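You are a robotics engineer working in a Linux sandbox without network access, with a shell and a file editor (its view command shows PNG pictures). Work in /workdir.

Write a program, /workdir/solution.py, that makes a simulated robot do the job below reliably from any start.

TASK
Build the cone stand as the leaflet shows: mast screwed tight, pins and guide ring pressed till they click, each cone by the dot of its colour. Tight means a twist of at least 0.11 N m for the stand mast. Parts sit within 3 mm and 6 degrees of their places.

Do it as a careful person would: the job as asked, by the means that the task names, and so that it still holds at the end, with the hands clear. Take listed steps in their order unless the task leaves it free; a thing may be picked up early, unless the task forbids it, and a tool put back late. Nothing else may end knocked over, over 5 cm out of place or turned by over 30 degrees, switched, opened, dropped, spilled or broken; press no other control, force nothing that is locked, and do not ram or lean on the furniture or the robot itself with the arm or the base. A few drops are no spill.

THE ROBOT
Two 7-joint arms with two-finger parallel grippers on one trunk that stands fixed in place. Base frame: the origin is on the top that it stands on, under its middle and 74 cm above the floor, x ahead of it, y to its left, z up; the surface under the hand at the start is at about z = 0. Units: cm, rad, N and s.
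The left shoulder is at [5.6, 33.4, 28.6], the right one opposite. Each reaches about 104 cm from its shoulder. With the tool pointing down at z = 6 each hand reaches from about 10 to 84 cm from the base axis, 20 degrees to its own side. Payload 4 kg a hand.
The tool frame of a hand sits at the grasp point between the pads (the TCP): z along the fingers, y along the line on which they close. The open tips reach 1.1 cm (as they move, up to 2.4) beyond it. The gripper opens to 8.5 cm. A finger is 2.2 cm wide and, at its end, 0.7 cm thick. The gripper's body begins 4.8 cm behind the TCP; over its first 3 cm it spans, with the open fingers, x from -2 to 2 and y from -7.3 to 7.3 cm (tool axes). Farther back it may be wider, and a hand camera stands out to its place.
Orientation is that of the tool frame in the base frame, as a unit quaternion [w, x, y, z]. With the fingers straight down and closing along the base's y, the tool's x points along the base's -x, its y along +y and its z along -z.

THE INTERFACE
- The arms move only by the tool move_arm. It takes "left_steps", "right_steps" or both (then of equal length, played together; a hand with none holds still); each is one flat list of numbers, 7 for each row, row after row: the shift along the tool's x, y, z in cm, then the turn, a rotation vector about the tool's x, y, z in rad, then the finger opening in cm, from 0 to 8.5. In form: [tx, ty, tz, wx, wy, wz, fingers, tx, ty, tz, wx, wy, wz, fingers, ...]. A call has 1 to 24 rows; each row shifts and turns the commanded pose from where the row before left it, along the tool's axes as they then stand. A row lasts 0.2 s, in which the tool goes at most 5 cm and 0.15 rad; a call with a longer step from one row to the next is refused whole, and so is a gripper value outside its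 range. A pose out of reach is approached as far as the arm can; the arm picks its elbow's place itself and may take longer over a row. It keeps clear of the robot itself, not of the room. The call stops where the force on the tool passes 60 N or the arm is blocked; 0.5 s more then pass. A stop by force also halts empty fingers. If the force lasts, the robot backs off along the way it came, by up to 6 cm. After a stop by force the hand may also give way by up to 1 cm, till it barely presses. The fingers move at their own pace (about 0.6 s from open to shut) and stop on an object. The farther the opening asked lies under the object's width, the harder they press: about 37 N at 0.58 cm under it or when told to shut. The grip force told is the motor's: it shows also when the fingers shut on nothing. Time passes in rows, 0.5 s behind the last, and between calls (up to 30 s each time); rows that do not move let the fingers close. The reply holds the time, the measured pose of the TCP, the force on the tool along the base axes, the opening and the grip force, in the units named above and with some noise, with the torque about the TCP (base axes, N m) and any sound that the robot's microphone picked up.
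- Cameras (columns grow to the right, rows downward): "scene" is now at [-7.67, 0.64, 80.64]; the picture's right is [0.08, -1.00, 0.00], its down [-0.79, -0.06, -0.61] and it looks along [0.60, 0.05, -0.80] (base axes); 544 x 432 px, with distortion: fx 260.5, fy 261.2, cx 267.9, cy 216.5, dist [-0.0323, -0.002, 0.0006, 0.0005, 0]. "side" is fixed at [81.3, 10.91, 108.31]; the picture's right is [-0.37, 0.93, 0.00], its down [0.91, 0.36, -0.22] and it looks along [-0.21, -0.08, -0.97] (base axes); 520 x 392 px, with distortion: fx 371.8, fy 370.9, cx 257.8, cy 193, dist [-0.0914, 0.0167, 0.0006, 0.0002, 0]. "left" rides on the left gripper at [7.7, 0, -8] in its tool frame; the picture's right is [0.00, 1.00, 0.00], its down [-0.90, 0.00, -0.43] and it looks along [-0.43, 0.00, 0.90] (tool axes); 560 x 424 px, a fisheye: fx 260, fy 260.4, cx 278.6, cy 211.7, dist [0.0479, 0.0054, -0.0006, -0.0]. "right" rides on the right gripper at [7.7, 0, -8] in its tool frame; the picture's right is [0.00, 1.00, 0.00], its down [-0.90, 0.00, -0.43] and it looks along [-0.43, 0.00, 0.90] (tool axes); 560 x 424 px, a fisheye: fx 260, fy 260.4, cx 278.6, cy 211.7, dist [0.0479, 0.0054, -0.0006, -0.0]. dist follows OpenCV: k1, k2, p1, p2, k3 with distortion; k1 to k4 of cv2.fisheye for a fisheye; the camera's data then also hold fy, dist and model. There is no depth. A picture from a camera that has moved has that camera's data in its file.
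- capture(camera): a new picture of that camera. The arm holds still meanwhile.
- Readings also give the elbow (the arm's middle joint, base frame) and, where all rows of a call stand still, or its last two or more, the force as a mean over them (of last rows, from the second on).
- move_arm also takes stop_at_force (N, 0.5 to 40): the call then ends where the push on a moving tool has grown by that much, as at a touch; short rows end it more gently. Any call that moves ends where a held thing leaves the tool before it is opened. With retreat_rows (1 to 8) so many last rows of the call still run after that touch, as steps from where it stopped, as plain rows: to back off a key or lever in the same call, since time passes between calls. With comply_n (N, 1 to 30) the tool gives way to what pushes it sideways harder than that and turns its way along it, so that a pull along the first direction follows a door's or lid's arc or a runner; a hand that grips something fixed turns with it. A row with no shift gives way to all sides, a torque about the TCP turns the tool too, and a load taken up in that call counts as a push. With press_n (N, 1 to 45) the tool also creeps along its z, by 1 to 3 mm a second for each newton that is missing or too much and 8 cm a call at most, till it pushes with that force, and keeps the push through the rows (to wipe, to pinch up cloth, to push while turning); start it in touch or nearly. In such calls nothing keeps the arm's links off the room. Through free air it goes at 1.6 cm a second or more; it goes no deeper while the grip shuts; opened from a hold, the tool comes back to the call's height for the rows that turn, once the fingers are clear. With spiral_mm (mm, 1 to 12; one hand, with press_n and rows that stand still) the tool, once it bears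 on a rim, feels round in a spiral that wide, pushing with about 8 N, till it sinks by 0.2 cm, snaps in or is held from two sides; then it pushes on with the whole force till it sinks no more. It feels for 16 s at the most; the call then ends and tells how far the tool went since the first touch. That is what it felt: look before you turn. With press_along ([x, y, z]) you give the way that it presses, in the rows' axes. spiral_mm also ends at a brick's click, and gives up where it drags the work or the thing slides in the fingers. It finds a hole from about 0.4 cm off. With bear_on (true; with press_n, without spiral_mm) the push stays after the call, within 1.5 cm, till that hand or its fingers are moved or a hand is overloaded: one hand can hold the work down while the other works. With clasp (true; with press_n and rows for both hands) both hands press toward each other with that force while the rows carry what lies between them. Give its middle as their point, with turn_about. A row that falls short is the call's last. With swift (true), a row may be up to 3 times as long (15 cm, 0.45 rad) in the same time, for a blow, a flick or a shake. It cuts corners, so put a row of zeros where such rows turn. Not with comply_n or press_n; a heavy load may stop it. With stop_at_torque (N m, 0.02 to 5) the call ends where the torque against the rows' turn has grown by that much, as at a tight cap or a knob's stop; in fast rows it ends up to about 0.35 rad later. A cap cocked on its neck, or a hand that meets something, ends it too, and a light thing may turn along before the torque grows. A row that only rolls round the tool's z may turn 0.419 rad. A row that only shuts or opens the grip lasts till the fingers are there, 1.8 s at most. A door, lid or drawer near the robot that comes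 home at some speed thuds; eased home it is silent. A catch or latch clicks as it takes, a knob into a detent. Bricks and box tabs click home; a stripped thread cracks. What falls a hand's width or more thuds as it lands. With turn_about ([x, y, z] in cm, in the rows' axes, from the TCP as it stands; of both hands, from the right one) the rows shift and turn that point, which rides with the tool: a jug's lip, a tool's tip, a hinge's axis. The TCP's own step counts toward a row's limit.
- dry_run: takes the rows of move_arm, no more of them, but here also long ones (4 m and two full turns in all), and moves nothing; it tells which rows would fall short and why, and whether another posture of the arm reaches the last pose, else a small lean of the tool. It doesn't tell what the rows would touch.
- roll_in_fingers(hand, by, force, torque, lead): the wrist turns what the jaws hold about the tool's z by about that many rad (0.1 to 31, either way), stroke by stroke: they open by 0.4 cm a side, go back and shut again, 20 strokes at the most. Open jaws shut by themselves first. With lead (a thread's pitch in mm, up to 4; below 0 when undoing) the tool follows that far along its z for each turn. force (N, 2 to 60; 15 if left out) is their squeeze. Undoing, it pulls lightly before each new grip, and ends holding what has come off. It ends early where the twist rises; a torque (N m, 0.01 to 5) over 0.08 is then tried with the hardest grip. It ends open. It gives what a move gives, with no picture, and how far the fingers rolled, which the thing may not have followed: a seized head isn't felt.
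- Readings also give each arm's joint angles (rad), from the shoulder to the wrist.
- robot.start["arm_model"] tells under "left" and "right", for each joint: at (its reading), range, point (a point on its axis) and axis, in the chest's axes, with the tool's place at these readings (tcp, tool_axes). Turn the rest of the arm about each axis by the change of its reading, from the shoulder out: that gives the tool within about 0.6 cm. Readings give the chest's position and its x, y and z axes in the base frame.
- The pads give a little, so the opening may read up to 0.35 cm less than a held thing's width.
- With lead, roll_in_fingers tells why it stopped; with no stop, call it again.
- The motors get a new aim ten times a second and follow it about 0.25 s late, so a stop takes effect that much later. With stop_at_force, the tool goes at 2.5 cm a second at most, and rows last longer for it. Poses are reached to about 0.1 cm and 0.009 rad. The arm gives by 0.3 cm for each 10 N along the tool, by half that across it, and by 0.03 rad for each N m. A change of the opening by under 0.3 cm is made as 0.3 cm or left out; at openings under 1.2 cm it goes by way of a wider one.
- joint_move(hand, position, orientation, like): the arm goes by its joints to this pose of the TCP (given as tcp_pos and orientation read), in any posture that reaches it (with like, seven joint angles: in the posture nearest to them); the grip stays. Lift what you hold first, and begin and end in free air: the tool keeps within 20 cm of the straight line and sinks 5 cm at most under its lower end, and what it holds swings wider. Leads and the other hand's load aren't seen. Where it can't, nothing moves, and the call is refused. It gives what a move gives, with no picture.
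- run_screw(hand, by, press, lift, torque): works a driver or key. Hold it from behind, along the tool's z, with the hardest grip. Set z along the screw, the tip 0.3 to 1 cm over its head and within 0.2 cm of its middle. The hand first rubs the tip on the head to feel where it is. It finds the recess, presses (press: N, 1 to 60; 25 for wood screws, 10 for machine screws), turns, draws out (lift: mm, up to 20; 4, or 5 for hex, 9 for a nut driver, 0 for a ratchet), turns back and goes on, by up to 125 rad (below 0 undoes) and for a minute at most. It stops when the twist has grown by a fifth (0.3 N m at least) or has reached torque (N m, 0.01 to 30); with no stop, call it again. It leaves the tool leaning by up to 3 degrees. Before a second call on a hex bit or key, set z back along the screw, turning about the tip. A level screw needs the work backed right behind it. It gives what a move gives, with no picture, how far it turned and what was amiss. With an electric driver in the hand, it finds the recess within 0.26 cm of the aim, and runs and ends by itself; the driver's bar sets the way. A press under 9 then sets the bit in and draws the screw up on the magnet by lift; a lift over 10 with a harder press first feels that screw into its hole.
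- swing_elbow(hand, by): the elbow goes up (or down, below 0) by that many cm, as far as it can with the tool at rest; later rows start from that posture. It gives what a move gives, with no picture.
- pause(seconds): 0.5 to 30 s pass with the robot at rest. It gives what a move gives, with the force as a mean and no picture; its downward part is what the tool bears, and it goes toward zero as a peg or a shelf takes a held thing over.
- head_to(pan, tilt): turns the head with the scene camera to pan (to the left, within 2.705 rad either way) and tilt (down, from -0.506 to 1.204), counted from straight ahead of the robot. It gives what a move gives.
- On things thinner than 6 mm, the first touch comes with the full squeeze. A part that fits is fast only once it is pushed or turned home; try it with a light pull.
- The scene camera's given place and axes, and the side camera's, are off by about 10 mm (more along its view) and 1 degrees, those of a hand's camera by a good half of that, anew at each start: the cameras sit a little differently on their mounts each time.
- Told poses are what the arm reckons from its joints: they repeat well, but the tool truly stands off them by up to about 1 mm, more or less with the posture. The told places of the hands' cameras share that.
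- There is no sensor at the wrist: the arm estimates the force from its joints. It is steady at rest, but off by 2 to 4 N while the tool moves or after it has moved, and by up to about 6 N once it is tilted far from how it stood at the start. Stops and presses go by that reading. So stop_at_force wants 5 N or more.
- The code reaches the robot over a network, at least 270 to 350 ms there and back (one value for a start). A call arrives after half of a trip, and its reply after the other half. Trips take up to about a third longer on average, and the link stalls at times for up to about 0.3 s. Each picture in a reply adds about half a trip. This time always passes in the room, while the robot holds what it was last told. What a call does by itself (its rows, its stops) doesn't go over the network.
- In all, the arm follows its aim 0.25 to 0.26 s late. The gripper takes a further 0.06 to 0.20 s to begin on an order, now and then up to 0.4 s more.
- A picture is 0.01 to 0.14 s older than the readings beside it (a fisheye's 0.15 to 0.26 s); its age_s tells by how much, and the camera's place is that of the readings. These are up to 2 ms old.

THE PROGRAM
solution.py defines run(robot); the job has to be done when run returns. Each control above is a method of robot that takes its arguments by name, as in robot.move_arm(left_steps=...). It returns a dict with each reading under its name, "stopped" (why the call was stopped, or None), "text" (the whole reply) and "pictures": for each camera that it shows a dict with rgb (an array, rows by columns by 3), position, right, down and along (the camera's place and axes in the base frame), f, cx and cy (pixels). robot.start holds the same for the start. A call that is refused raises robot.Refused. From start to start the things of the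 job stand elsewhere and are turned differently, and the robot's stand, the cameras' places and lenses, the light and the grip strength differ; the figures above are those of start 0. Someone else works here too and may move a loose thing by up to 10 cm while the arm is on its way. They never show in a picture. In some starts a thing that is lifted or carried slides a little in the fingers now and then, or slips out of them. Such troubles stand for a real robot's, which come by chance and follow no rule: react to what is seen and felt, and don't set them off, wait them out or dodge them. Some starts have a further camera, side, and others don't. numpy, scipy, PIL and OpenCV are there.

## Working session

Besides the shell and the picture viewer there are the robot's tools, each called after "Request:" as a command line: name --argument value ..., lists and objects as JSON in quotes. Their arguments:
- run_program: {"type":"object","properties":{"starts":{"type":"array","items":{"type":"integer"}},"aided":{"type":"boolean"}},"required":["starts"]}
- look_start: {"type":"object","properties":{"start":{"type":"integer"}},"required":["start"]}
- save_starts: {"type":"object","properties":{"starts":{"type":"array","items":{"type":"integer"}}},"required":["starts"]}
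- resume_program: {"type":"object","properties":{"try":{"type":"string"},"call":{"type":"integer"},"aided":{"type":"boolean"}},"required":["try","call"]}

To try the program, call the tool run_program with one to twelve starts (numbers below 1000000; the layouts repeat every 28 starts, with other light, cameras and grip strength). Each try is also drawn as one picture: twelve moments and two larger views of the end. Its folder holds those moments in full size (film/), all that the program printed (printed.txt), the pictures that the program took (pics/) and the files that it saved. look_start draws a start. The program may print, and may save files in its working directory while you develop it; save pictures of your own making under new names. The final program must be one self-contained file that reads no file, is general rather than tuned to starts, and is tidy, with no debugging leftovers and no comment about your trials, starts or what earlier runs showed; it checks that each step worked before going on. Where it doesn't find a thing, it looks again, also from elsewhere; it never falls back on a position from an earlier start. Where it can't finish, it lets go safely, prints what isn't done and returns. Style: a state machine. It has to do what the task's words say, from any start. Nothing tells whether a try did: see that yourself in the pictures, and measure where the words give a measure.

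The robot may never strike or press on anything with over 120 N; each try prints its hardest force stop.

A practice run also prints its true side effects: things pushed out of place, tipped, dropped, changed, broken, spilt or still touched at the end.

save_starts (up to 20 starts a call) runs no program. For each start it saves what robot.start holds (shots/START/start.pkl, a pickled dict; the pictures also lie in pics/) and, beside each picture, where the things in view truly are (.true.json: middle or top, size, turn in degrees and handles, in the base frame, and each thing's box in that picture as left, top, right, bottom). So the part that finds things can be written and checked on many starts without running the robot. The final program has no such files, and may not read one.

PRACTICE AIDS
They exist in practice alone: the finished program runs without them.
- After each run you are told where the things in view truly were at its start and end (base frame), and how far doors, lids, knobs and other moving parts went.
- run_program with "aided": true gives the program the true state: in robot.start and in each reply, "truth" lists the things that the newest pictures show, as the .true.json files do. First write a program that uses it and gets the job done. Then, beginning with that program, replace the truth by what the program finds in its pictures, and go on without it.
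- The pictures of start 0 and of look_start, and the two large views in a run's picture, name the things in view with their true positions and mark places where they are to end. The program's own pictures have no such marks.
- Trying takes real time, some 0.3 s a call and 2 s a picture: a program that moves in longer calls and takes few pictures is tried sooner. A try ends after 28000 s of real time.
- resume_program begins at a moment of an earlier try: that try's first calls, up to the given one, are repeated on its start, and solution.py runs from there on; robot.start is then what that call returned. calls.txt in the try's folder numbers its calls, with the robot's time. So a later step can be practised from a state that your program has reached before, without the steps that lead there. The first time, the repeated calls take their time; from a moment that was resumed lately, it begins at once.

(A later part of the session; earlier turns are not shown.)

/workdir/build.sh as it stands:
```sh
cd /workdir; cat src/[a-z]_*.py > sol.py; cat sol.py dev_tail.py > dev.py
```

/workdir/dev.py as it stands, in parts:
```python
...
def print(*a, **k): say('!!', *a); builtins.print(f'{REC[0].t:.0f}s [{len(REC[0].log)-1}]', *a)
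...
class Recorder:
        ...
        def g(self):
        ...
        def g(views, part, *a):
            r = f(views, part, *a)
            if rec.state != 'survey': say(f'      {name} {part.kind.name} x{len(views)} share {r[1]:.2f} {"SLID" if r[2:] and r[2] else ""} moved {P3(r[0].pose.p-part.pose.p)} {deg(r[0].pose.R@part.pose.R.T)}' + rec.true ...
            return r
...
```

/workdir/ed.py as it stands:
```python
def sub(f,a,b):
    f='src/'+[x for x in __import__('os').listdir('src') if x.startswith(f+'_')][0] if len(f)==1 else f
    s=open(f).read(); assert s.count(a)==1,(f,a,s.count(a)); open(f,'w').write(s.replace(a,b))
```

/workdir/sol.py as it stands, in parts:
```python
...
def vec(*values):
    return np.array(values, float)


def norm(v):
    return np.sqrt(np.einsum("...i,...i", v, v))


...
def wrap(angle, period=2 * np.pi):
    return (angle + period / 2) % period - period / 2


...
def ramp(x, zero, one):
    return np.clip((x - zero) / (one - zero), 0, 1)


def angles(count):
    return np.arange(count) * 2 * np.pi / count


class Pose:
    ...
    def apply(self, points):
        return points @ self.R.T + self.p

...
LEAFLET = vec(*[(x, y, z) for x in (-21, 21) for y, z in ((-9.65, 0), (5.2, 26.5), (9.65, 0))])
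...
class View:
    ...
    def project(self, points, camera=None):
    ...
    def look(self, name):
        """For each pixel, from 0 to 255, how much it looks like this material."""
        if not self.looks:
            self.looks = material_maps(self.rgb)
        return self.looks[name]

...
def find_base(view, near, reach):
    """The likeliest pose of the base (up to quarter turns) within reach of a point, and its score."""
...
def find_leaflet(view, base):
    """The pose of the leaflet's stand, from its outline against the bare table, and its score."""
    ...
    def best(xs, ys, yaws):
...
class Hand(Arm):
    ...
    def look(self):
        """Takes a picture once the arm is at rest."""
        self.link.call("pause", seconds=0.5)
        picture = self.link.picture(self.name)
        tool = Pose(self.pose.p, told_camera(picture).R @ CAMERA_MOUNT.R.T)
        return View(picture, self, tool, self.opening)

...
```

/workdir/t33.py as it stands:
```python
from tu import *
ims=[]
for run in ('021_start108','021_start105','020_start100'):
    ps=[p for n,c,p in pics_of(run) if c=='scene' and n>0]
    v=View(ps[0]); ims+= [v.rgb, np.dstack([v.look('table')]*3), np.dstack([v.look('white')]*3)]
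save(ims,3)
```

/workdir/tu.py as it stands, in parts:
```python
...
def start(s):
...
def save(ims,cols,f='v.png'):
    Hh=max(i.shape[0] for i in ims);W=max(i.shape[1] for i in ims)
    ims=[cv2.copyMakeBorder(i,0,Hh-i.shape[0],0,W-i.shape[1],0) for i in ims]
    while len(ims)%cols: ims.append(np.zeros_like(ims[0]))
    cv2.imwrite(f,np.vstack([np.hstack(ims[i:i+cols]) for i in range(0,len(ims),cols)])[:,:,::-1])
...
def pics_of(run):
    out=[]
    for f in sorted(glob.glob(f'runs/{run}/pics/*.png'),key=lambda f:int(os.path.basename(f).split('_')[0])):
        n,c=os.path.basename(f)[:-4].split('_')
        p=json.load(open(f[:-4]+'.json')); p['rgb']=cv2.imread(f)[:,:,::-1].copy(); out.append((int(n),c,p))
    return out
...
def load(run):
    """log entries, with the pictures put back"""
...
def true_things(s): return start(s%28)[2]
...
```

View /workdir/v.png

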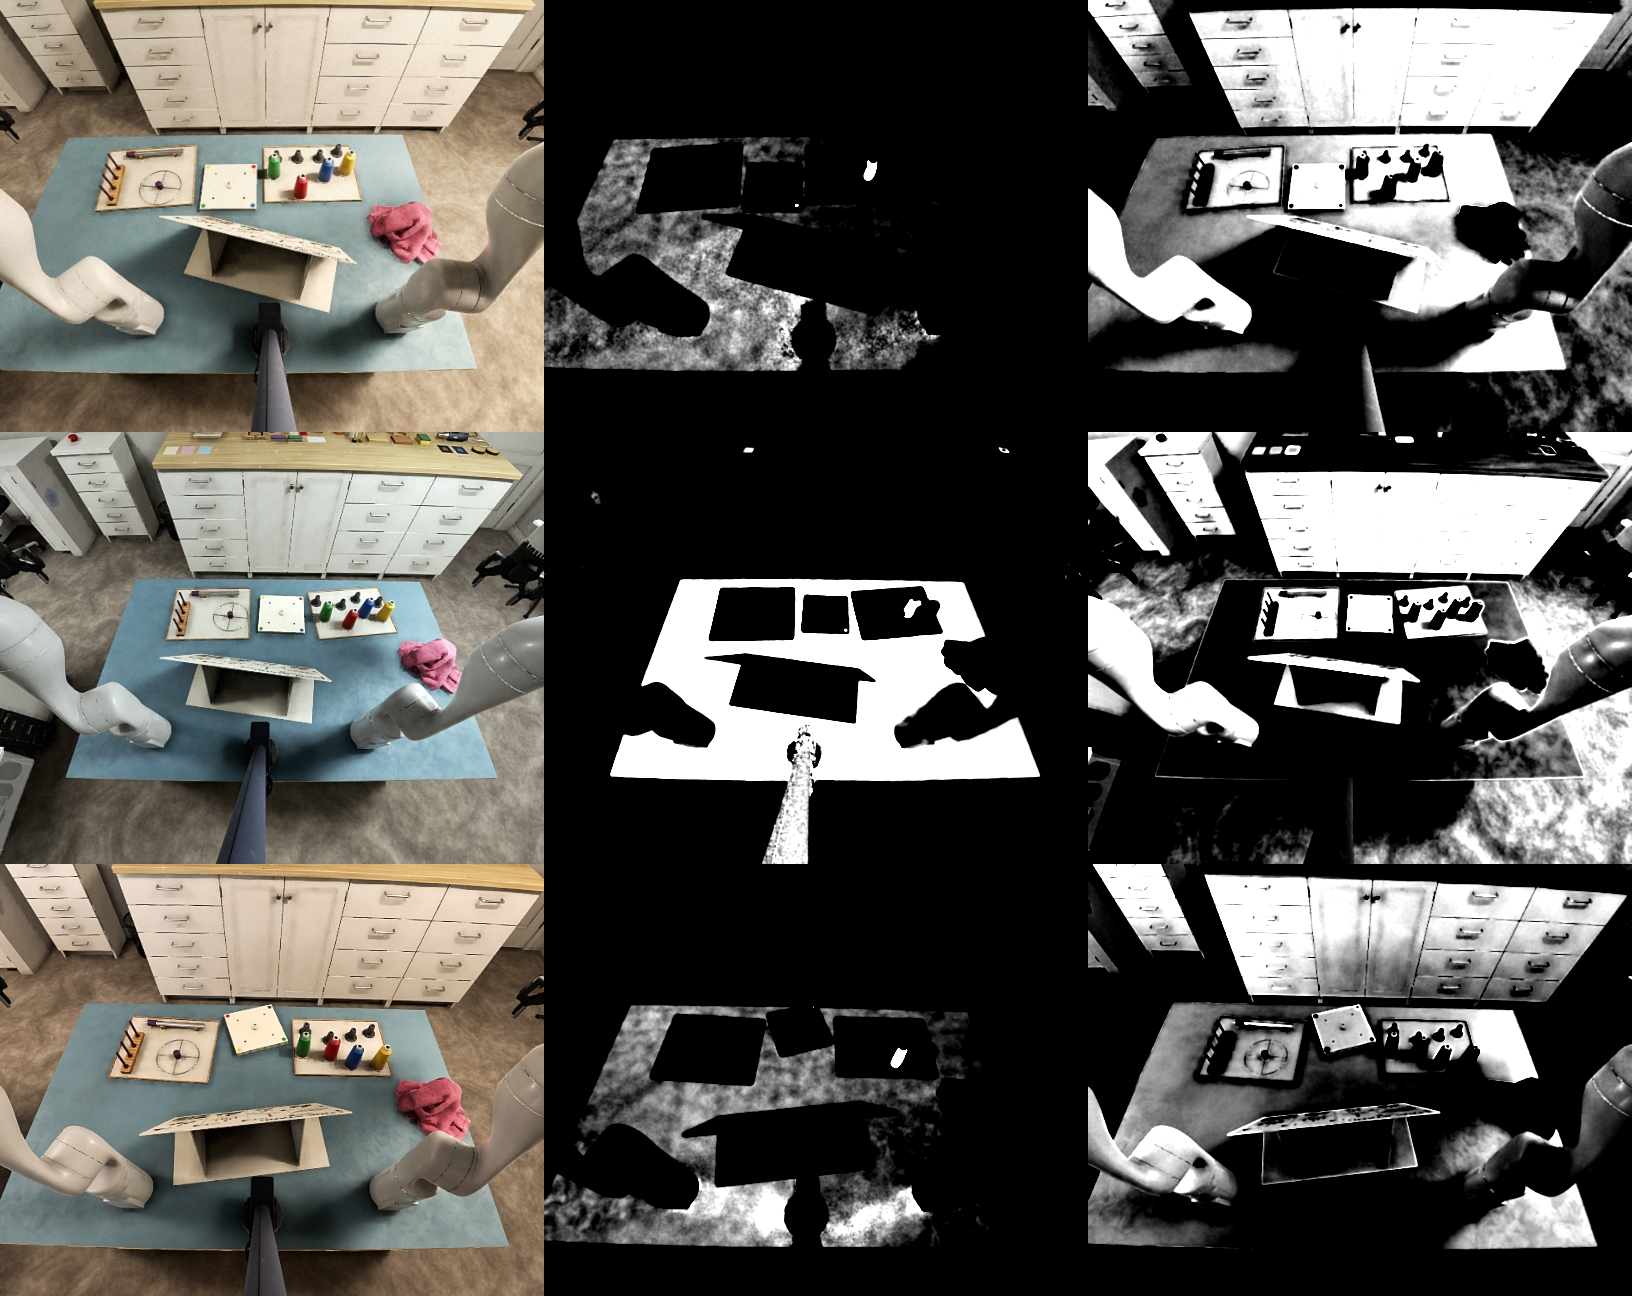

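```bash
cd /workdir && export OMP_NUM_THREADS=1 OPENBLAS_NUM_THREADS=1 && cat > t34.py <<'E'
from tu import *
def lg(c): c=np.log(c+8); return np.array([c[...,0]-c[...,1],c[...,2]-c[...,1]]).T
def white(rgb):
    s=cv2.GaussianBlur(rgb.astype(np.float32),(0,0),1).reshape(-1,3); v=s.max(1); l=lg(s)
    ok=(v>np.percentile(v,70))&(v<250)&(abs(l).max(1)<0.3)
    return np.median(l[ok],0)
for run in ('021_start108','020_start100','021_start105','020_start92','019_start63'):
    fs=sorted(glob.glob(f'runs/{run}/pics/*.png'),key=lambda f:int(os.path.basename(f).split('_')[0]))
    for cam in('scene','left','right'):
        w=np.array([white(cv2.imread(g)[:,:,::-1]) for g in fs if g.endswith(cam+'.png')])
        print(run,cam,len(w),'first',np.round(w[:7].astype(float),2).tolist() if cam!='scene' else np.round(w[1].astype(float),2),'pct',np.round(np.percentile(w,[5,50,95],axis=0).astype(float),2).tolist())
E
python t34.py | sed 's/, /,/g'
```

```text
021_start108 scene 25 first [ 0.06 -0.1 ] pct [[0.06,-0.1],[0.06,-0.1],[0.06,-0.09]]
021_start108 left 1 first [[-0.0,-0.07]] pct [[-0.0,-0.07],[-0.0,-0.07],[-0.0,-0.07]]
021_start108 right 1 first [[0.02,-0.07]] pct [[0.02,-0.07],[0.02,-0.07],[0.02,-0.07]]
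020_start100 scene 2 first [ 0.09 -0.11] pct [[0.09,-0.11],[0.09,-0.11],[0.09,-0.11]]
020_start100 left 44 first [[0.04,-0.11],[0.03,-0.1],[0.03,-0.1],[0.03,-0.11],[0.03,-0.1],[0.03,-0.1],[0.03,-0.09]] pct [[0.03,-0.11],[0.03,-0.11],[0.04,-0.09]]
020_start100 right 53 first [[0.03,-0.09],[0.04,-0.09],[0.03,-0.09],[0.03,-0.09],[0.04,-0.1],[0.03,-0.09],[0.03,-0.09]] pct [[0.03,-0.1],[0.04,-0.09],[0.04,-0.08]]
021_start105 scene 2 first [-0.02 -0.03] pct [[-0.02,-0.03],[-0.02,-0.02],[-0.02,-0.02]]
021_start105 left 118 first [[0.06,-0.07],[0.06,-0.08],[0.06,-0.06],[0.06,-0.08],[0.06,-0.08],[0.06,-0.07],[0.06,-0.07]] pct [[0.06,-0.08],[0.06,-0.08],[0.07,-0.06]]
021_start105 right 172 first [[0.02,-0.06],[0.03,-0.08],[0.02,-0.08],[0.02,-0.08],[0.02,-0.06],[0.02,-0.08],[0.02,-0.07]] pct [[0.0,-0.08],[0.02,-0.06],[0.03,-0.03]]
020_start92 scene 2 first [ 0.02 -0.02] pct [[0.02,-0.02],[0.02,-0.01],[0.02,0.0]]
020_start92 left 60 first [[0.04,-0.08],[0.04,-0.1],[0.05,-0.09],[0.04,-0.1],[0.04,-0.09],[0.04,-0.09],[0.04,-0.09]] pct [[0.04,-0.12],[0.05,-0.09],[0.05,-0.08]]
020_start92 right 38 first [[0.04,-0.07],[0.04,-0.08],[0.03,-0.09],[0.04,-0.1],[0.04,-0.08],[0.04,-0.08],[0.04,-0.08]] pct [[0.03,-0.09],[0.04,-0.08],[0.04,-0.07]]
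019_start63 scene 2 first [ 0.03 -0.04] pct [[0.03,-0.04],[0.03,-0.04],[0.03,-0.04]]
019_start63 left 41 first [[-0.01,-0.03],[-0.01,-0.04],[-0.01,-0.03],[-0.01,-0.05],[-0.0,-0.04],[-0.0,-0.04],[-0.01,-0.03]] pct [[-0.01,-0.05],[-0.01,-0.04],[0.0,-0.03]]
019_start63 right 60 first [[-0.01,-0.03],[-0.0,-0.04],[-0.01,-0.03],[-0.0,-0.05],[-0.0,-0.04],[-0.01,-0.04],[-0.01,-0.04]] pct [[-0.01,-0.04],[-0.01,-0.03],[-0.0,-0.02]]
```

```bash
cd /workdir && export OMP_NUM_THREADS=1 OPENBLAS_NUM_THREADS=1 && cat > t35.py <<'E'
from tu import *
seen=set(); res=[]
for f in sorted(glob.glob('runs/0[12][0-9]_start*/log.pkl'),reverse=True):
    run=f.split('/')[1]; s=int(run.split('start')[1])
    if s in seen or int(run[:3])<14: continue
    seen.add(s)
    fs=sorted(glob.glob(f'runs/{run}/pics/*scene.png'),key=lambda f:int(os.path.basename(f).split('_')[0]))
    if len(fs)<2: continue
    p=json.load(open(fs[1][:-4]+'.json')); p['rgb']=cv2.imread(fs[1])[:,:,::-1].copy(); v=View(p)
    b,sc=find_base(v,50*X,45); l,m=find_leaflet(v,b); th=true_things(s)
    T=[t for t in th if 'base' in t['name']][0]; L=[t for t in th if 'leaflet' in t['name']]
    res.append(f"{s}: {sc:.2f} {norm(b.p[:2]-T['centre'][:2]):.1f} | {m:.2f} "+(f"{norm(l.p[:2]-L[0]['centre'][:2]):.1f} {np.degrees(wrap(l.yaw-np.radians(L[0]['yaw']),np.pi/2)):.0f}" if L else ''))
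for i in range(0,len(res),4): print('    '.join(res[i:i+4]))
E
python t35.py
python - <<'E'
from ed import sub
sub('b','''def material_maps(rgb):
    smooth = cv2.GaussianBlur(rgb.astype(np.float32), (0, 0), 0.7)
    log = np.log(smooth + 8)
    red, blue = log[..., 0] - log[..., 1], log[..., 2] - log[..., 1]
''','''def balanced_tints(rgb):
    """Log ratios of red and of blue to green, as they are when pale things look a warm white."""
    log, value = np.log(rgb + 8), rgb.max(-1)
    tints = log[..., [0, 2]] - log[..., [1]]
    pale = (value > np.percentile(value, 70)) & (value < 250) & (abs(tints).max(-1) < 0.3)
    if pale.mean() > 0.02:
        tints -= np.clip(np.median(tints[pale], 0) - WARM_WHITE, -0.12, 0.12)
    return tints[..., 0], tints[..., 1]


def material_maps(rgb):
    smooth = cv2.GaussianBlur(rgb.astype(np.float32), (0, 0), 0.7)
    red, blue = balanced_tints(smooth)
''')
sub('b','''class View:''','''WARM_WHITE = vec(0.02, -0.05)


class View:''')
E
sh build.sh; echo; python t35.py; python t33.py
```

```text
113: 0.93 2.8 | 1.00     112: 0.93 1.1 | 0.99     111: 0.92 2.5 | 0.96 2.1 1    110: 0.93 2.3 | 0.98 
109: 0.94 1.1 | 0.97 0.6 0    108: 0.92 1.0 | 0.25     106: 0.90 2.3 | 0.99     105: 0.93 2.6 | 0.93 
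99: 0.95 1.9 | 0.75     92: 0.86 2.1 | 0.84 0.9 -1    87: 0.96 1.1 | 0.95     86: 0.97 3.4 | 0.92 
66: 0.62 1.5 | 0.48     107: 0.92 3.3 | 0.84     104: 0.67 0.9 | 0.99     103: 0.90 1.7 | 0.87 0.9 1
102: 0.76 1.3 | 0.98     100: 0.71 2.9 | 0.47     70: 0.94 0.6 | 1.00     69: 0.72 1.9 | 0.91 
68: 0.93 1.3 | 0.93     67: 0.84 2.2 | 0.88     65: 0.87 1.6 | 0.67 0.6 1    63: 0.81 2.7 | 0.91 
62: 0.95 1.3 | 0.91     60: 0.94 0.4 | 0.99     45: 0.91 1.2 | 0.89 0.9 1    61: 0.96 1.3 | 0.90 
28: 0.93 0.6 | 0.97     36: 0.95 1.2 | 0.82 2.0 0    31: 0.73 1.2 | 0.95     30: 0.91 2.0 | 0.90 
29: 0.90 2.2 | 0.99     51: 0.92 2.4 | 0.89     5: 0.86 2.0 | 0.95     49: 0.85 1.5 | 0.96 
46: 0.90 1.6 | 0.99     44: 0.65 1.3 | 0.42     40: 0.77 3.1 | 0.99     37: 0.94 0.6 | 0.89 0.3 -0
2: 0.94 1.7 | 0.99 

113: 0.93 2.8 | 1.00     112: 0.93 1.1 | 0.98     111: 0.92 2.5 | 0.94 2.1 1    110: 0.93 2.3 | 0.99 
109: 0.94 1.1 | 0.96 0.6 0    108: 0.92 1.0 | 0.81     106: 0.90 2.3 | 0.97     105: 0.93 2.6 | 0.92 
99: 0.95 1.9 | 0.92     92: 0.86 2.1 | 0.83 0.9 -1    87: 0.96 1.1 | 0.99     86: 0.97 3.4 | 0.92 
66: 0.62 1.5 | 0.85     107: 0.92 3.3 | 0.79     104: 0.67 0.9 | 0.99     103: 0.90 1.7 | 0.59 2.7 1
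102: 0.76 1.3 | 0.91     100: 0.92 2.9 | 0.99     70: 0.94 0.6 | 0.99     69: 0.72 1.9 | 0.88 
68: 0.93 1.3 | 0.95     67: 0.84 2.2 | 0.91     65: 0.87 1.6 | 0.92 1.3 1    63: 0.81 2.7 | 0.91 
62: 0.95 1.3 | 0.92     60: 0.94 0.4 | 0.99     45: 0.91 1.2 | 0.89 1.1 1    61: 0.96 1.3 | 0.89 
28: 0.93 0.6 | 0.97     36: 0.95 1.2 | 0.80 1.8 -1    31: 0.73 1.2 | 0.94     30: 0.91 2.0 | 0.91 
29: 0.90 2.2 | 0.98     51: 0.92 2.4 | 0.87     5: 0.86 2.0 | 0.96     49: 0.85 1.5 | 0.94 
46: 0.90 1.6 | 0.97     44: 0.65 1.3 | 0.87     40: 0.77 3.1 | 0.99     37: 0.94 0.6 | 0.94 0.3 -0
2: 0.94 1.7 | 0.98 
```

View /workdir/v.png

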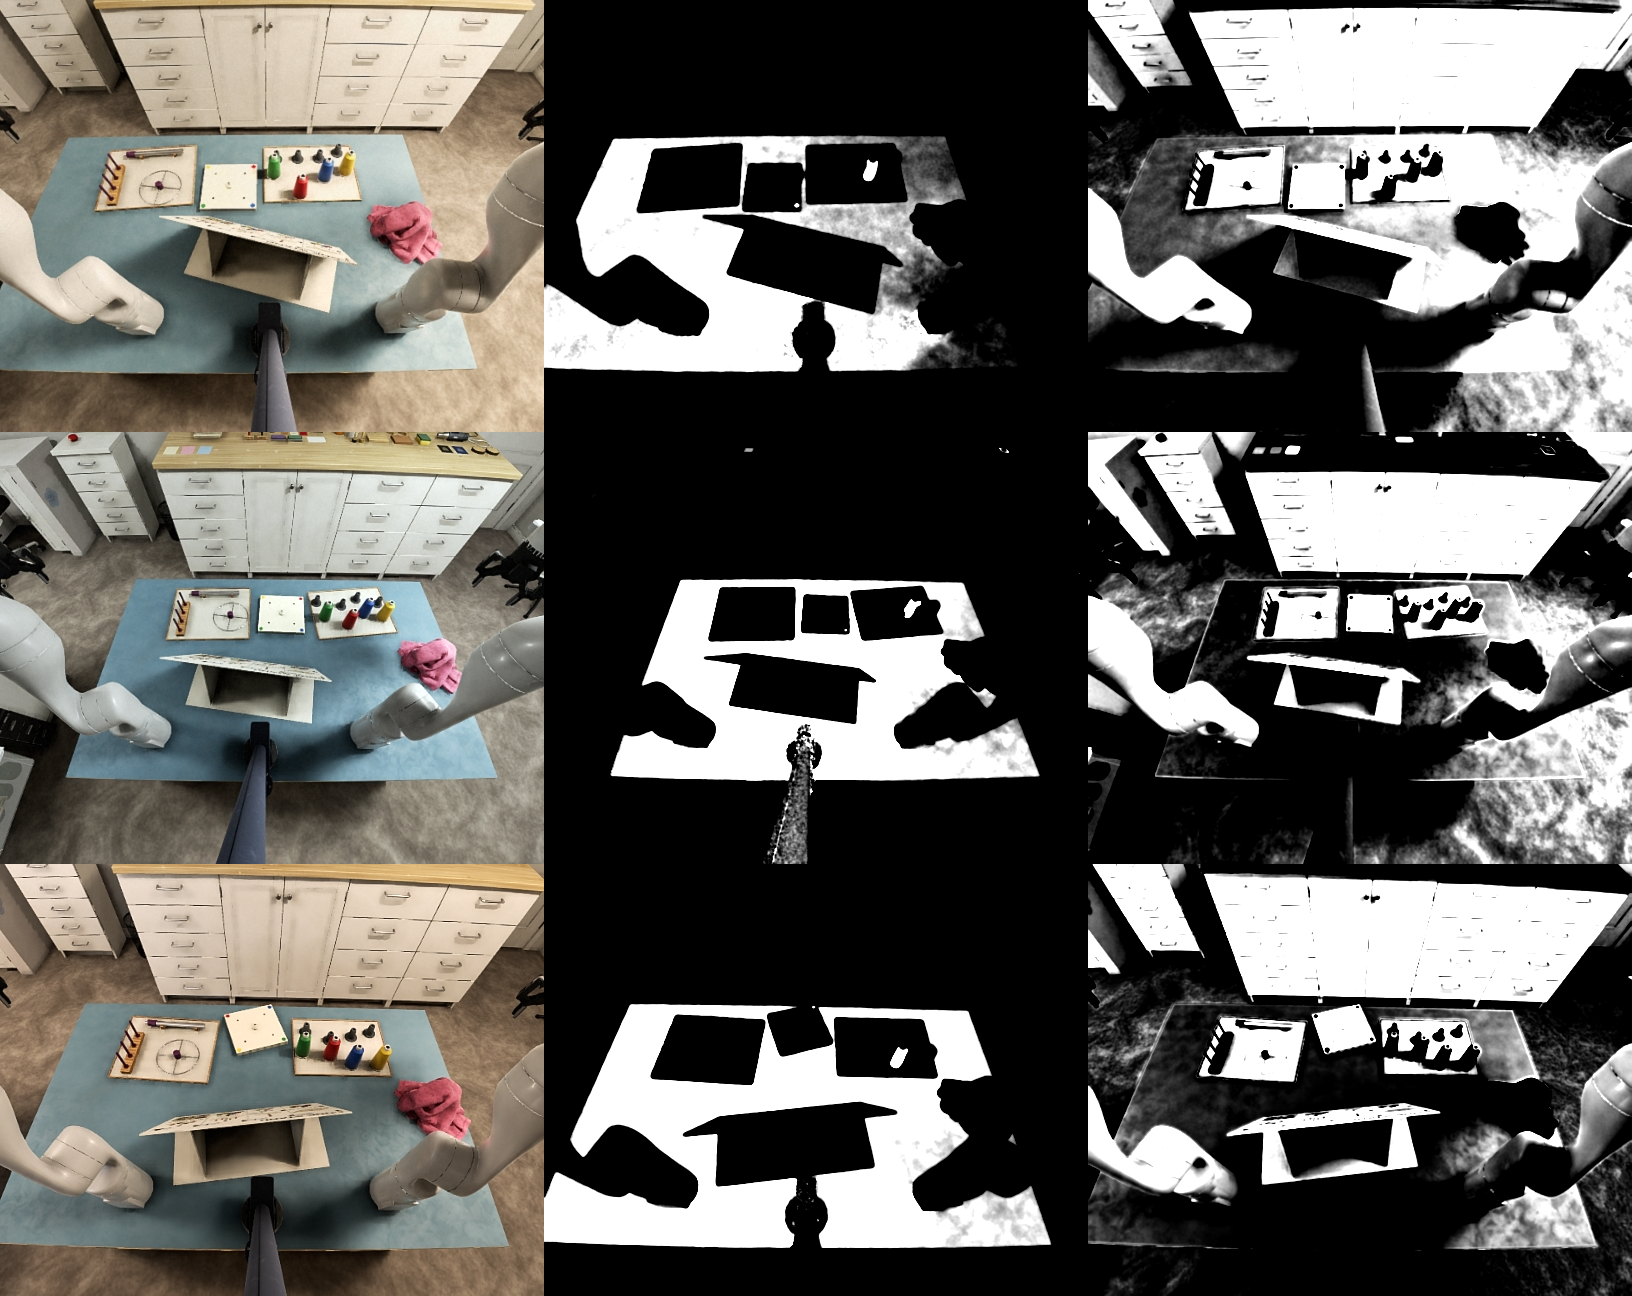

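```bash
cd /workdir && export OMP_NUM_THREADS=1 OPENBLAS_NUM_THREADS=1 && python - <<'E'
from ed import sub
sub('b','''ramp(blue - red, 0.1, 0.2) * ramp(-red, 0.04, 0.1) * ramp(blue, -0.12, -0.04)''','''ramp(blue - red, 0.02, 0.11) * ramp(-red, 0.0, 0.06) * ramp(blue, -0.12, -0.05)''')
E
sh build.sh; python t35.py; cat > t36.py <<'E'
from tu import *
out=[]
for s in range(28):
    d,V,th=start(s); v=V['scene']; b,sc=find_base(v,50*X,45); l,m=find_leaflet(v,b); out.append(f'{s}:{sc:.2f}/{m:.2f}')
print(' '.join(out))
E
python t36.py; sed -i "s/('021_start108','021_start105','020_start100')/('021_start108','020_start103','020_start66')/" t33.py; python t33.py
```

```text
113: 0.93 2.8 | 1.00     112: 0.93 1.1 | 0.99     111: 0.92 2.5 | 0.99 2.1 1    110: 0.93 2.3 | 1.00 
109: 0.94 1.1 | 0.96 0.1 0    108: 0.92 1.0 | 0.94     106: 0.90 2.3 | 0.98     105: 0.93 2.6 | 0.93 
99: 0.95 1.9 | 1.00     92: 0.86 2.1 | 0.84 1.8 -1    87: 0.96 1.1 | 0.95     86: 0.97 3.4 | 0.96 
66: 0.62 1.5 | 0.96     107: 0.92 3.3 | 0.85     104: 0.67 0.9 | 0.97     103: 0.90 1.7 | 0.89 1.1 1
102: 0.76 1.3 | 1.00     100: 0.92 2.9 | 0.97     70: 0.94 0.6 | 1.00     69: 0.72 1.9 | 0.94 
68: 0.93 1.3 | 0.93     67: 0.84 2.2 | 0.88     65: 0.87 1.6 | 0.67 1.3 1    63: 0.81 2.7 | 0.93 
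62: 0.95 1.3 | 0.93     60: 0.94 0.4 | 1.00     45: 0.91 1.2 | 0.89 0.4 2    61: 0.96 1.3 | 0.70 
28: 0.93 0.6 | 1.00     36: 0.95 1.2 | 0.82 1.8 -1    31: 0.73 1.2 | 0.95     30: 0.91 2.0 | 0.94 
29: 0.90 2.2 | 1.00     51: 0.92 2.4 | 0.90     5: 0.86 2.0 | 0.89     49: 0.85 1.5 | 0.96 
46: 0.90 1.6 | 0.99     44: 0.65 1.3 | 0.96     40: 0.77 3.1 | 0.95     37: 0.94 0.6 | 0.90 0.5 -0
2: 0.94 1.7 | 0.98 
0:0.57/0.89 1:0.79/1.00 2:0.94/1.00 3:0.84/0.99 4:0.80/0.97 5:0.88/0.96 6:0.96/0.98 7:0.88/0.97 8:0.95/0.85 9:0.78/0.82 10:0.83/0.99 11:0.81/0.99 12:0.84/0.98 13:0.91/0.95 14:0.93/0.94 15:0.92/0.99 16:0.88/0.67 17:0.79/0.82 18:0.93/1.00 19:0.93/0.89 20:0.87/0.99 21:0.92/1.00 22:0.95/0.97 23:0.91/0.85 24:0.82/0.96 25:0.96/0.99 26:0.72/1.00 27:0.90/0.93
```

View /workdir/v.png

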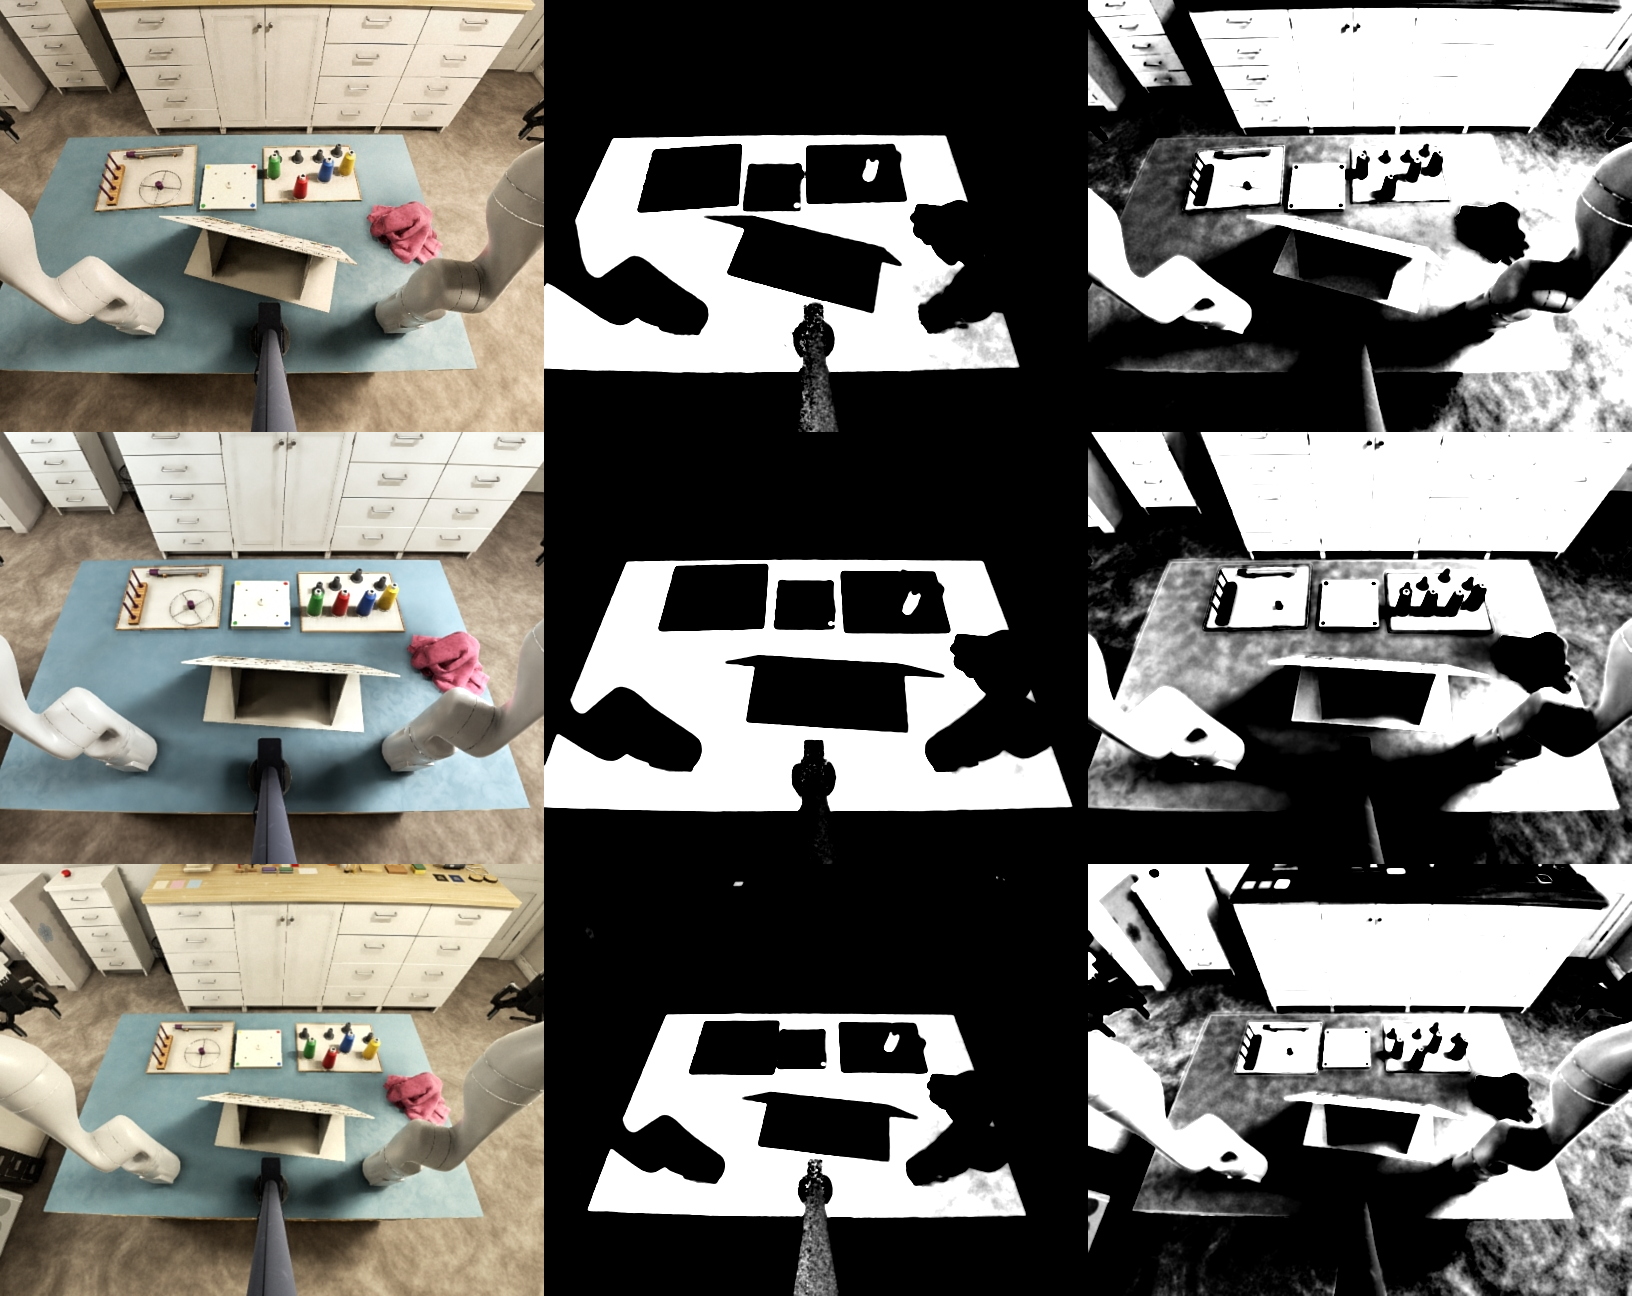

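```bash
cd /workdir && export OMP_NUM_THREADS=1 OPENBLAS_NUM_THREADS=1 && cat > t37.py <<'E'
from tu import *
ims=[]
vs=[View([p for n,c,p in pics_of(r) if c=='scene' and n>0][0]) for r in ('019_start65',glob.glob('runs/01*_start61')[-1][5:])]+[start(16)[1]['scene']]
for v in vs:
    b,sc=find_base(v,50*X,45); l,m=find_leaflet(v,b); im=v.rgb.copy(); t=np.dstack([v.look('table')]*3).copy()
    for u in v.project(l.apply(LEAFLET)): cv2.circle(im,tuple(u.astype(int)),3,(255,0,0),-1); cv2.circle(t,tuple(u.astype(int)),3,(255,0,0),-1)
    ims+=[im,t]
save(ims,2)
E
python t37.py
```

```text
(no output)
```

View /workdir/v.png

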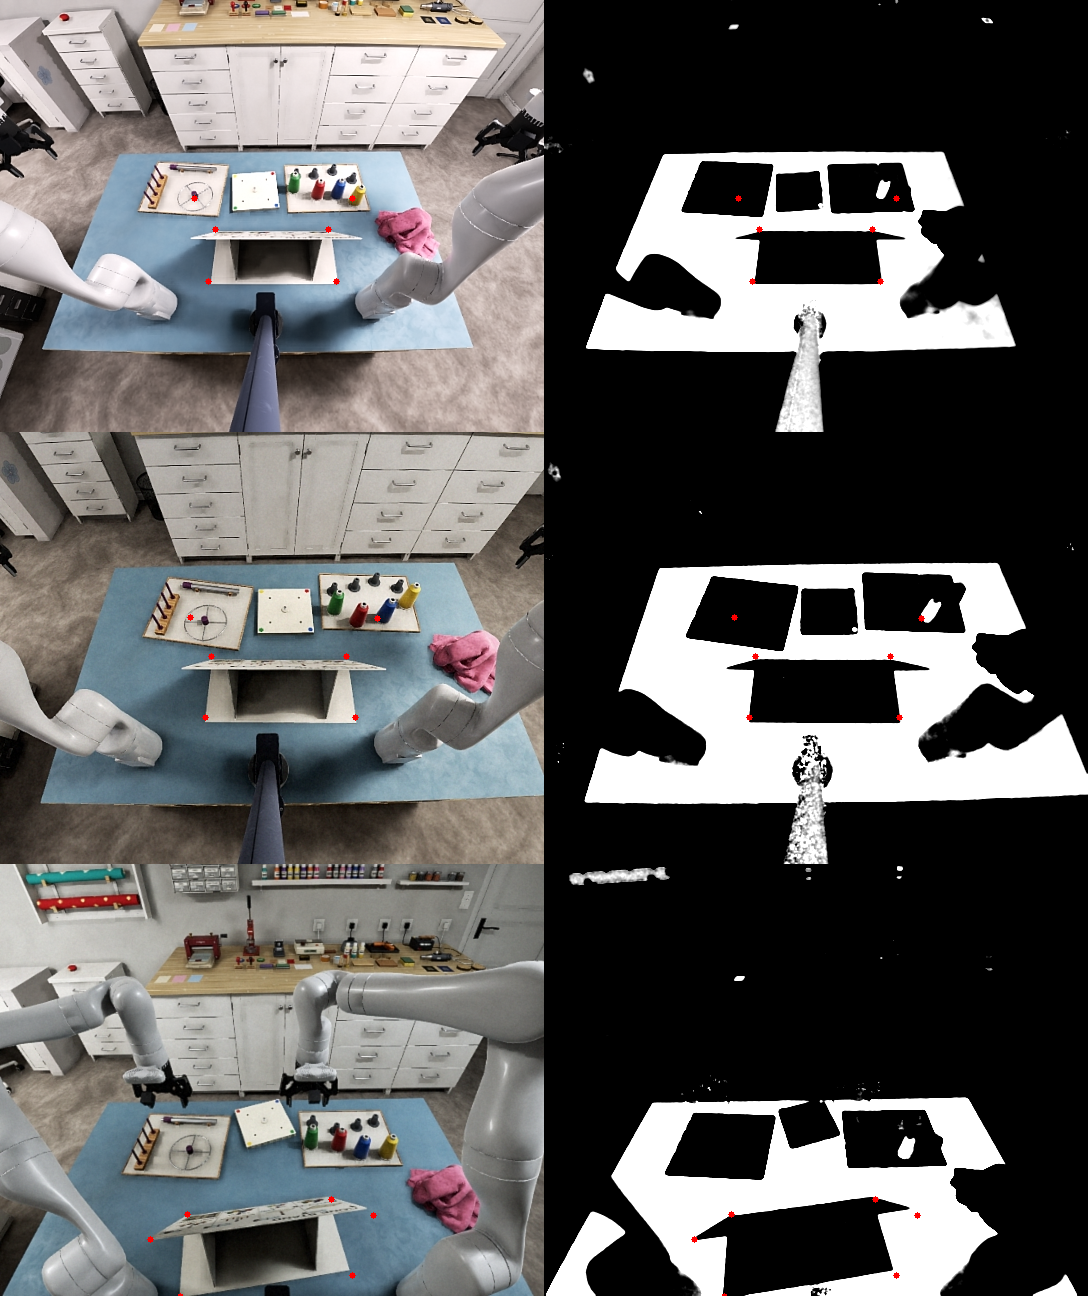

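Request:
save_starts --starts '[5000,5001,5002,5003,5004,5005,5006,5007,5008,5009,5010,5011,5012,5013,5014,5015,5016,5017,5018,5019]'

```text
shots/5000: start.pkl, pics/000_scene.true.json, pics/000_right.true.json, pics/000_left.true.json, pics/000_side.true.json
shots/5001: start.pkl, pics/000_scene.true.json, pics/000_right.true.json, pics/000_left.true.json, pics/000_side.true.json
shots/5002: start.pkl, pics/000_scene.true.json, pics/000_right.true.json, pics/000_left.true.json, pics/000_side.true.json
shots/5003: start.pkl, pics/000_scene.true.json, pics/000_right.true.json, pics/000_left.true.json, pics/000_side.true.json
shots/5004: start.pkl, pics/000_scene.true.json, pics/000_right.true.json, pics/000_left.true.json, pics/000_side.true.json
shots/5005: start.pkl, pics/000_scene.true.json, pics/000_right.true.json, pics/000_left.true.json, pics/000_side.true.json
shots/5006: start.pkl, pics/000_scene.true.json, pics/000_right.true.json, pics/000_left.true.json, pics/000_side.true.json
shots/5007: start.pkl, pics/000_scene.true.json, pics/000_right.true.json, pics/000_left.true.json, pics/000_side.true.json
shots/5008: start.pkl, pics/000_scene.true.json, pics/000_right.true.json, pics/000_left.true.json, pics/000_side.true.json
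shots/5009: start.pkl, pics/000_scene.true.json, pics/000_right.true.json, pics/000_left.true.json, pics/000_side.true.json
shots/5010: start.pkl, pics/000_scene.true.json, pics/000_right.true.json, pics/000_left.true.json, pics/000_side.true.json
shots/5011: start.pkl, pics/000_scene.true.json, pics/000_right.true.json, pics/000_left.true.json, pics/000_side.true.json
shots/5012: start.pkl, pics/000_scene.true.json, pics/000_right.true.json, pics/000_left.true.json, pics/000_side.true.json
shots/5013: start.pkl, pics/000_scene.true.json, pics/000_right.true.json, pics/000_left.true.json, pics/000_side.true.json
shots/5014: start.pkl, pics/000_scene.true.json, pics/000_right.true.json, pics/000_left.true.json, pics/000_side.true.json
shots/5015: start.pkl, pics/000_scene.true.json, pics/000_right.true.json, pics/000_left.true.json, pics/000_side.true.json
shots/5016: start.pkl, pics/000_scene.true.json, pics/000_right.true.json, pics/000_left.true.json, pics/000_side.true.json
shots/5017: start.pkl, pics/000_scene.true.json, pics/000_right.true.json, pics/000_left.true.json, pics/000_side.true.json
shots/5018: start.pkl, pics/000_scene.true.json, pics/000_right.true.json, pics/000_left.true.json, pics/000_side.true.json
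shots/5019: start.pkl, pics/000_scene.true.json, pics/000_right.true.json, pics/000_left.true.json, pics/000_side.true.json
```

```bash
cd /workdir && export OMP_NUM_THREADS=1 OPENBLAS_NUM_THREADS=1 && python - <<'E'
from ed import sub
sub('c','''    def best(xs, ys, yaws):
        places''','''    def ranked(xs, ys, yaws):
        places''')
sub('c','''        return max(results)

    _, x, y, yaw = best(np.arange(4, 70, 1.5), np.arange(-55, 55, 1.5), angles(60))
    steps = np.linspace(-1, 1, 9)
    score, *place = best(x + 2 * steps, y + 2 * steps, yaw + 0.1 * steps)
''','''        return sorted(results, reverse=True)

    rough = ranked(np.arange(4, 70, 1.5), np.arange(-55, 55, 1.5), angles(60))
    steps = np.linspace(-1, 1, 11)
    score, *place = max(ranked(x + 2 * steps, y + 2 * steps, yaw + 0.07 * steps)[0] for _, x, y, yaw in rough[:10])
''')
E
sh build.sh; cat > t35.py <<'E'
from tu import *
seen=set(); V=[]
for f in sorted(glob.glob('runs/0[12][0-9]_start*/log.pkl'),reverse=True):
    run=f.split('/')[1]; s=int(run.split('start')[1])
    if s in seen or int(run[:3])<14: continue
    seen.add(s)
    fs=sorted(glob.glob(f'runs/{run}/pics/*scene.png'),key=lambda f:int(os.path.basename(f).split('_')[0]))
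    if len(fs)<2: continue
    p=json.load(open(fs[1][:-4]+'.json')); p['rgb']=cv2.imread(fs[1])[:,:,::-1].copy(); V.append((s,'',View(p)))
V+=[(int(d[6:]),'s',start(int(d[6:]))[1]['scene']) for d in glob.glob('shots/*')]
res=collections.defaultdict(list); t=time.time()
for s,tag,v in V:
    b,sc=find_base(v,50*X,45); l,m=find_leaflet(v,b); th=true_things(s)
    T=[t for t in th if 'base' in t['name']][0]
    res[s%28].append(f"{s}{tag}: {sc:.2f}{'!!' if norm(b.p[:2]-T['centre'][:2])>4 else ''} {m:.2f} {l.p[0]:.0f},{l.p[1]:.0f},{np.degrees(wrap(l.yaw)):.0f}")
for k in sorted(res): print(' | '.join(res[k]))
print((time.time()-t)/len(V))
E
python t35.py
```

```text
112: 0.93 1.00 16,-1,94 | 28: 0.93 1.00 18,-1,90 | 5012s: 0.77 1.00 19,-1,91 | 0s: 0.57!! 0.95 15,1,92
113: 0.93 1.00 18,-2,97 | 29: 0.90 0.99 19,-4,97 | 5013s: 0.91 0.98 18,-4,97 | 1s: 0.79 1.00 19,-2,96
86: 0.97 0.95 21,6,101 | 30: 0.91 0.95 21,5,99 | 2: 0.94 1.00 20,5,98 | 5014s: 0.96 0.93 21,6,100 | 2s: 0.94 0.99 20,6,99
87: 0.96 0.99 20,-2,106 | 31: 0.73 0.98 20,-3,106 | 3s: 0.84 1.00 21,-7,105 | 5015s: 0.87 0.99 21,-4,106
60: 0.94 1.00 18,4,96 | 5016s: 0.93 1.00 18,2,96 | 4s: 0.80 0.99 18,5,97
61: 0.96 0.93 23,-2,91 | 5: 0.86 0.92 22,-3,88 | 5s: 0.88 0.97 22,-2,89 | 5017s: 0.96 0.91 24,-4,89
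62: 0.95 0.95 21,5,104 | 5018s: 0.81 0.98 20,4,105 | 6s: 0.96 0.98 21,4,104
63: 0.81 0.93 21,-7,86 | 5019s: 0.93 0.99 19,-6,86 | 7s: 0.88 1.00 20,-5,86
92: 0.86 0.85 31,30,34 | 36: 0.95 0.85 31,32,35 | 8s: 0.95 0.85 32,32,36
65: 0.87 0.93 21,-2,90 | 37: 0.94 0.94 22,-3,88 | 9s: 0.78 0.89 22,-3,91
66: 0.62 0.97 20,-4,83 | 10s: 0.83 0.99 20,-6,84
67: 0.84 0.95 18,-1,91 | 11s: 0.81 0.95 20,-1,90
68: 0.93 0.97 21,-5,80 | 40: 0.77 0.97 19,-6,80 | 12s: 0.84 0.97 22,-3,80
69: 0.72 0.95 22,-4,80 | 13s: 0.91 0.98 22,-3,82
70: 0.94 0.99 20,2,79 | 14s: 0.93!! 0.95 24,1,80
99: 0.95 0.99 19,-4,75 | 15s: 0.92 1.00 21,-4,76
100: 0.92 0.99 18,6,97 | 44: 0.65 0.97 19,6,99 | 5000s: 0.92 0.97 19,3,97 | 16s: 0.88 0.66 18,1,96
45: 0.91 0.90 21,20,51 | 5001s: 0.86 0.89 20,18,50 | 17s: 0.79!! 0.82 25,23,49
102: 0.76 1.00 19,1,88 | 46: 0.90 1.00 18,-1,88 | 5002s: 0.94 1.00 17,2,88 | 18s: 0.93 1.00 19,2,88
103: 0.90 0.87 23,-5,86 | 19s: 0.93 0.92 23,-5,85 | 5003s: 0.92 0.95 22,-4,86
104: 0.67 0.99 19,-3,87 | 5004s: 0.84 0.99 18,-4,86 | 20s: 0.87 1.00 19,-4,86
105: 0.93 0.94 22,5,81 | 49: 0.85 0.97 22,5,81 | 21s: 0.92 1.00 22,3,82 | 5005s: 0.63 0.93 23,3,82
106: 0.90 0.99 18,5,95 | 5006s: 0.94 0.96 19,4,96 | 22s: 0.95 0.99 19,5,94
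107: 0.92 0.85 24,-19,145 | 51: 0.92 0.90 20,-16,143 | 23s: 0.91 0.85 23,-20,142 | 5007s: 0.92 0.85 22,-18,143
108: 0.92 0.94 22,1,75 | 5008s: 0.81 0.99 22,3,75 | 24s: 0.82 0.96 22,2,74
109: 0.94 0.98 20,5,99 | 5009s: 0.86 0.94 19,5,99 | 25s: 0.96 0.99 21,4,99
110: 0.93 1.00 18,4,87 | 26s: 0.72 1.00 16,4,86 | 5010s: 0.87 0.99 18,6,86
111: 0.92 0.99 19,-3,94 | 27s: 0.90 0.99 20,-2,93 | 5011s: 0.91 0.98 20,-1,92
0.6945841741026118
```

```bash
cd /workdir && grep -n "inspect" runs/021_start105/dev.txt | head; grep -n -B22 -A6 "inspect: " runs/021_start105/dev.txt | cut -c1-210 | head -60
```

```text
361:  1437s [745] cpu  1.4 inspect 
362:!! inspect: the blue cone is not home
340-      fit_held guide ring x1 share 0.78  moved [0.0, -0.01, 0.02] [-0.0, -0.0, 0.1] ERR [0.02, -0.05, -0.03] tilt 0/2 was ERR [0.02, -0.04, -0.05] 
341-  1379s [714] cpu  0.6 examine op 2.2 in hand [-0.05, -0.01, 3.12] axis [0.001, 0.003, -1.0] base [52.1, -7.72, 0.0] 87.6
342-      [715]     at [0.0, -0.01, 24.18] ax [0.001, 0.0] F [-1.3, -2.6, 0.3] op 2.2
343-  1381s [715] cpu  0.0 align 
344-      [716]  {'stop_at_force': 6}   at [0.01, -0.01, 22.72] ax [0.001, 0.0] F [-2.0, -0.2, 0.8] op 2.2
345-  1384s [716] cpu  0.0 enter 
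346-      [717]  {'stop_at_force': 6}   at [-0.01, -0.01, 22.29] ax [-0.002, -0.003] F [-1.3, -0.2, 6.4] op 2.2
347-  1386s [717] cpu  0.0 insert 
348-      [718]  {'press_n': 16}   at [-0.02, -0.04, 22.26] ax [-0.005, 0.006] F [-1.7, -0.3, 16.1] op 2.2
349-      [719]  {'press_n': 24}  snap at [0.03, -0.02, 22.15] ax [-0.01, 0.013] F [-1.8, -1.4, 24.2] op 2.2
350-      [720]  {'press_n': 16}   at [0.03, -0.02, 22.15] ax [-0.007, 0.01] F [-2.0, -1.9, 16.9] op 2.2
351-  1392s [720] cpu  0.0 click 
352-  1397s [723] cpu  0.0 release 
353-      fit base_in mast x1 share 0.85 moved [0.02, -0.06, 0.0] [-0.0, 0.0, 0.0] ERR [0.0, -0.02, 0.0] tilt 0/0
354-      fit seated guide ring x1 share 0.79 moved [0.02, 0.04, -0.0] [0.1, 0.0, -0.4] ERR [0.02, 0.02, -0.05] tilt 0/0
355-  1398s [725] cpu  0.3 verify base [52.1, -7.72, 0.0] 87.6
356-  1398s [725] cpu  0.0 choose guide ring at [51.29, 9.02, 1.97] right cost 0.0 lean 0 -> [52.1, -7.72, 22.2]
357-      fit seated mast x4 share 0.76 moved [-0.03, 0.2, 0.14] [0.7, -0.1, 0.0] ERR [-0.04, 0.05, 0.14] tilt 1/0
358-      fit seated red cone x4 share 0.83 moved [-0.15, 0.03, 0.1] [0.5, 0.2, -0.0] ERR [-0.04, 0.06, 0.1] tilt 1/0
359-      fit seated yellow cone x4 share 0.79 moved [-0.2, -0.05, 0.11] [-1.1, 0.7, 0.0] ERR [-0.13, -0.09, 0.11] tilt 1/0
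360-      fit seated blue cone x4 share 0.77 moved [0.12, 0.11, 0.03] [0.8, -0.6, 0.0] ERR [-0.04, 0.03, 0.03] tilt 1/0
361-  1437s [745] cpu  1.4 inspect 
362:!! inspect: the blue cone is not home
363-  1437s [745] cpu  0.0 recover 
364-  1607s [873] cpu 19.5 survey 13: 
365-  1607s [873] cpu  0.0 choose 
366-!! choose: no blue cone is found within reach
367-  1607s [873] cpu  0.0 recover 
368-  1755s [985] cpu 14.1 survey 13: 
```

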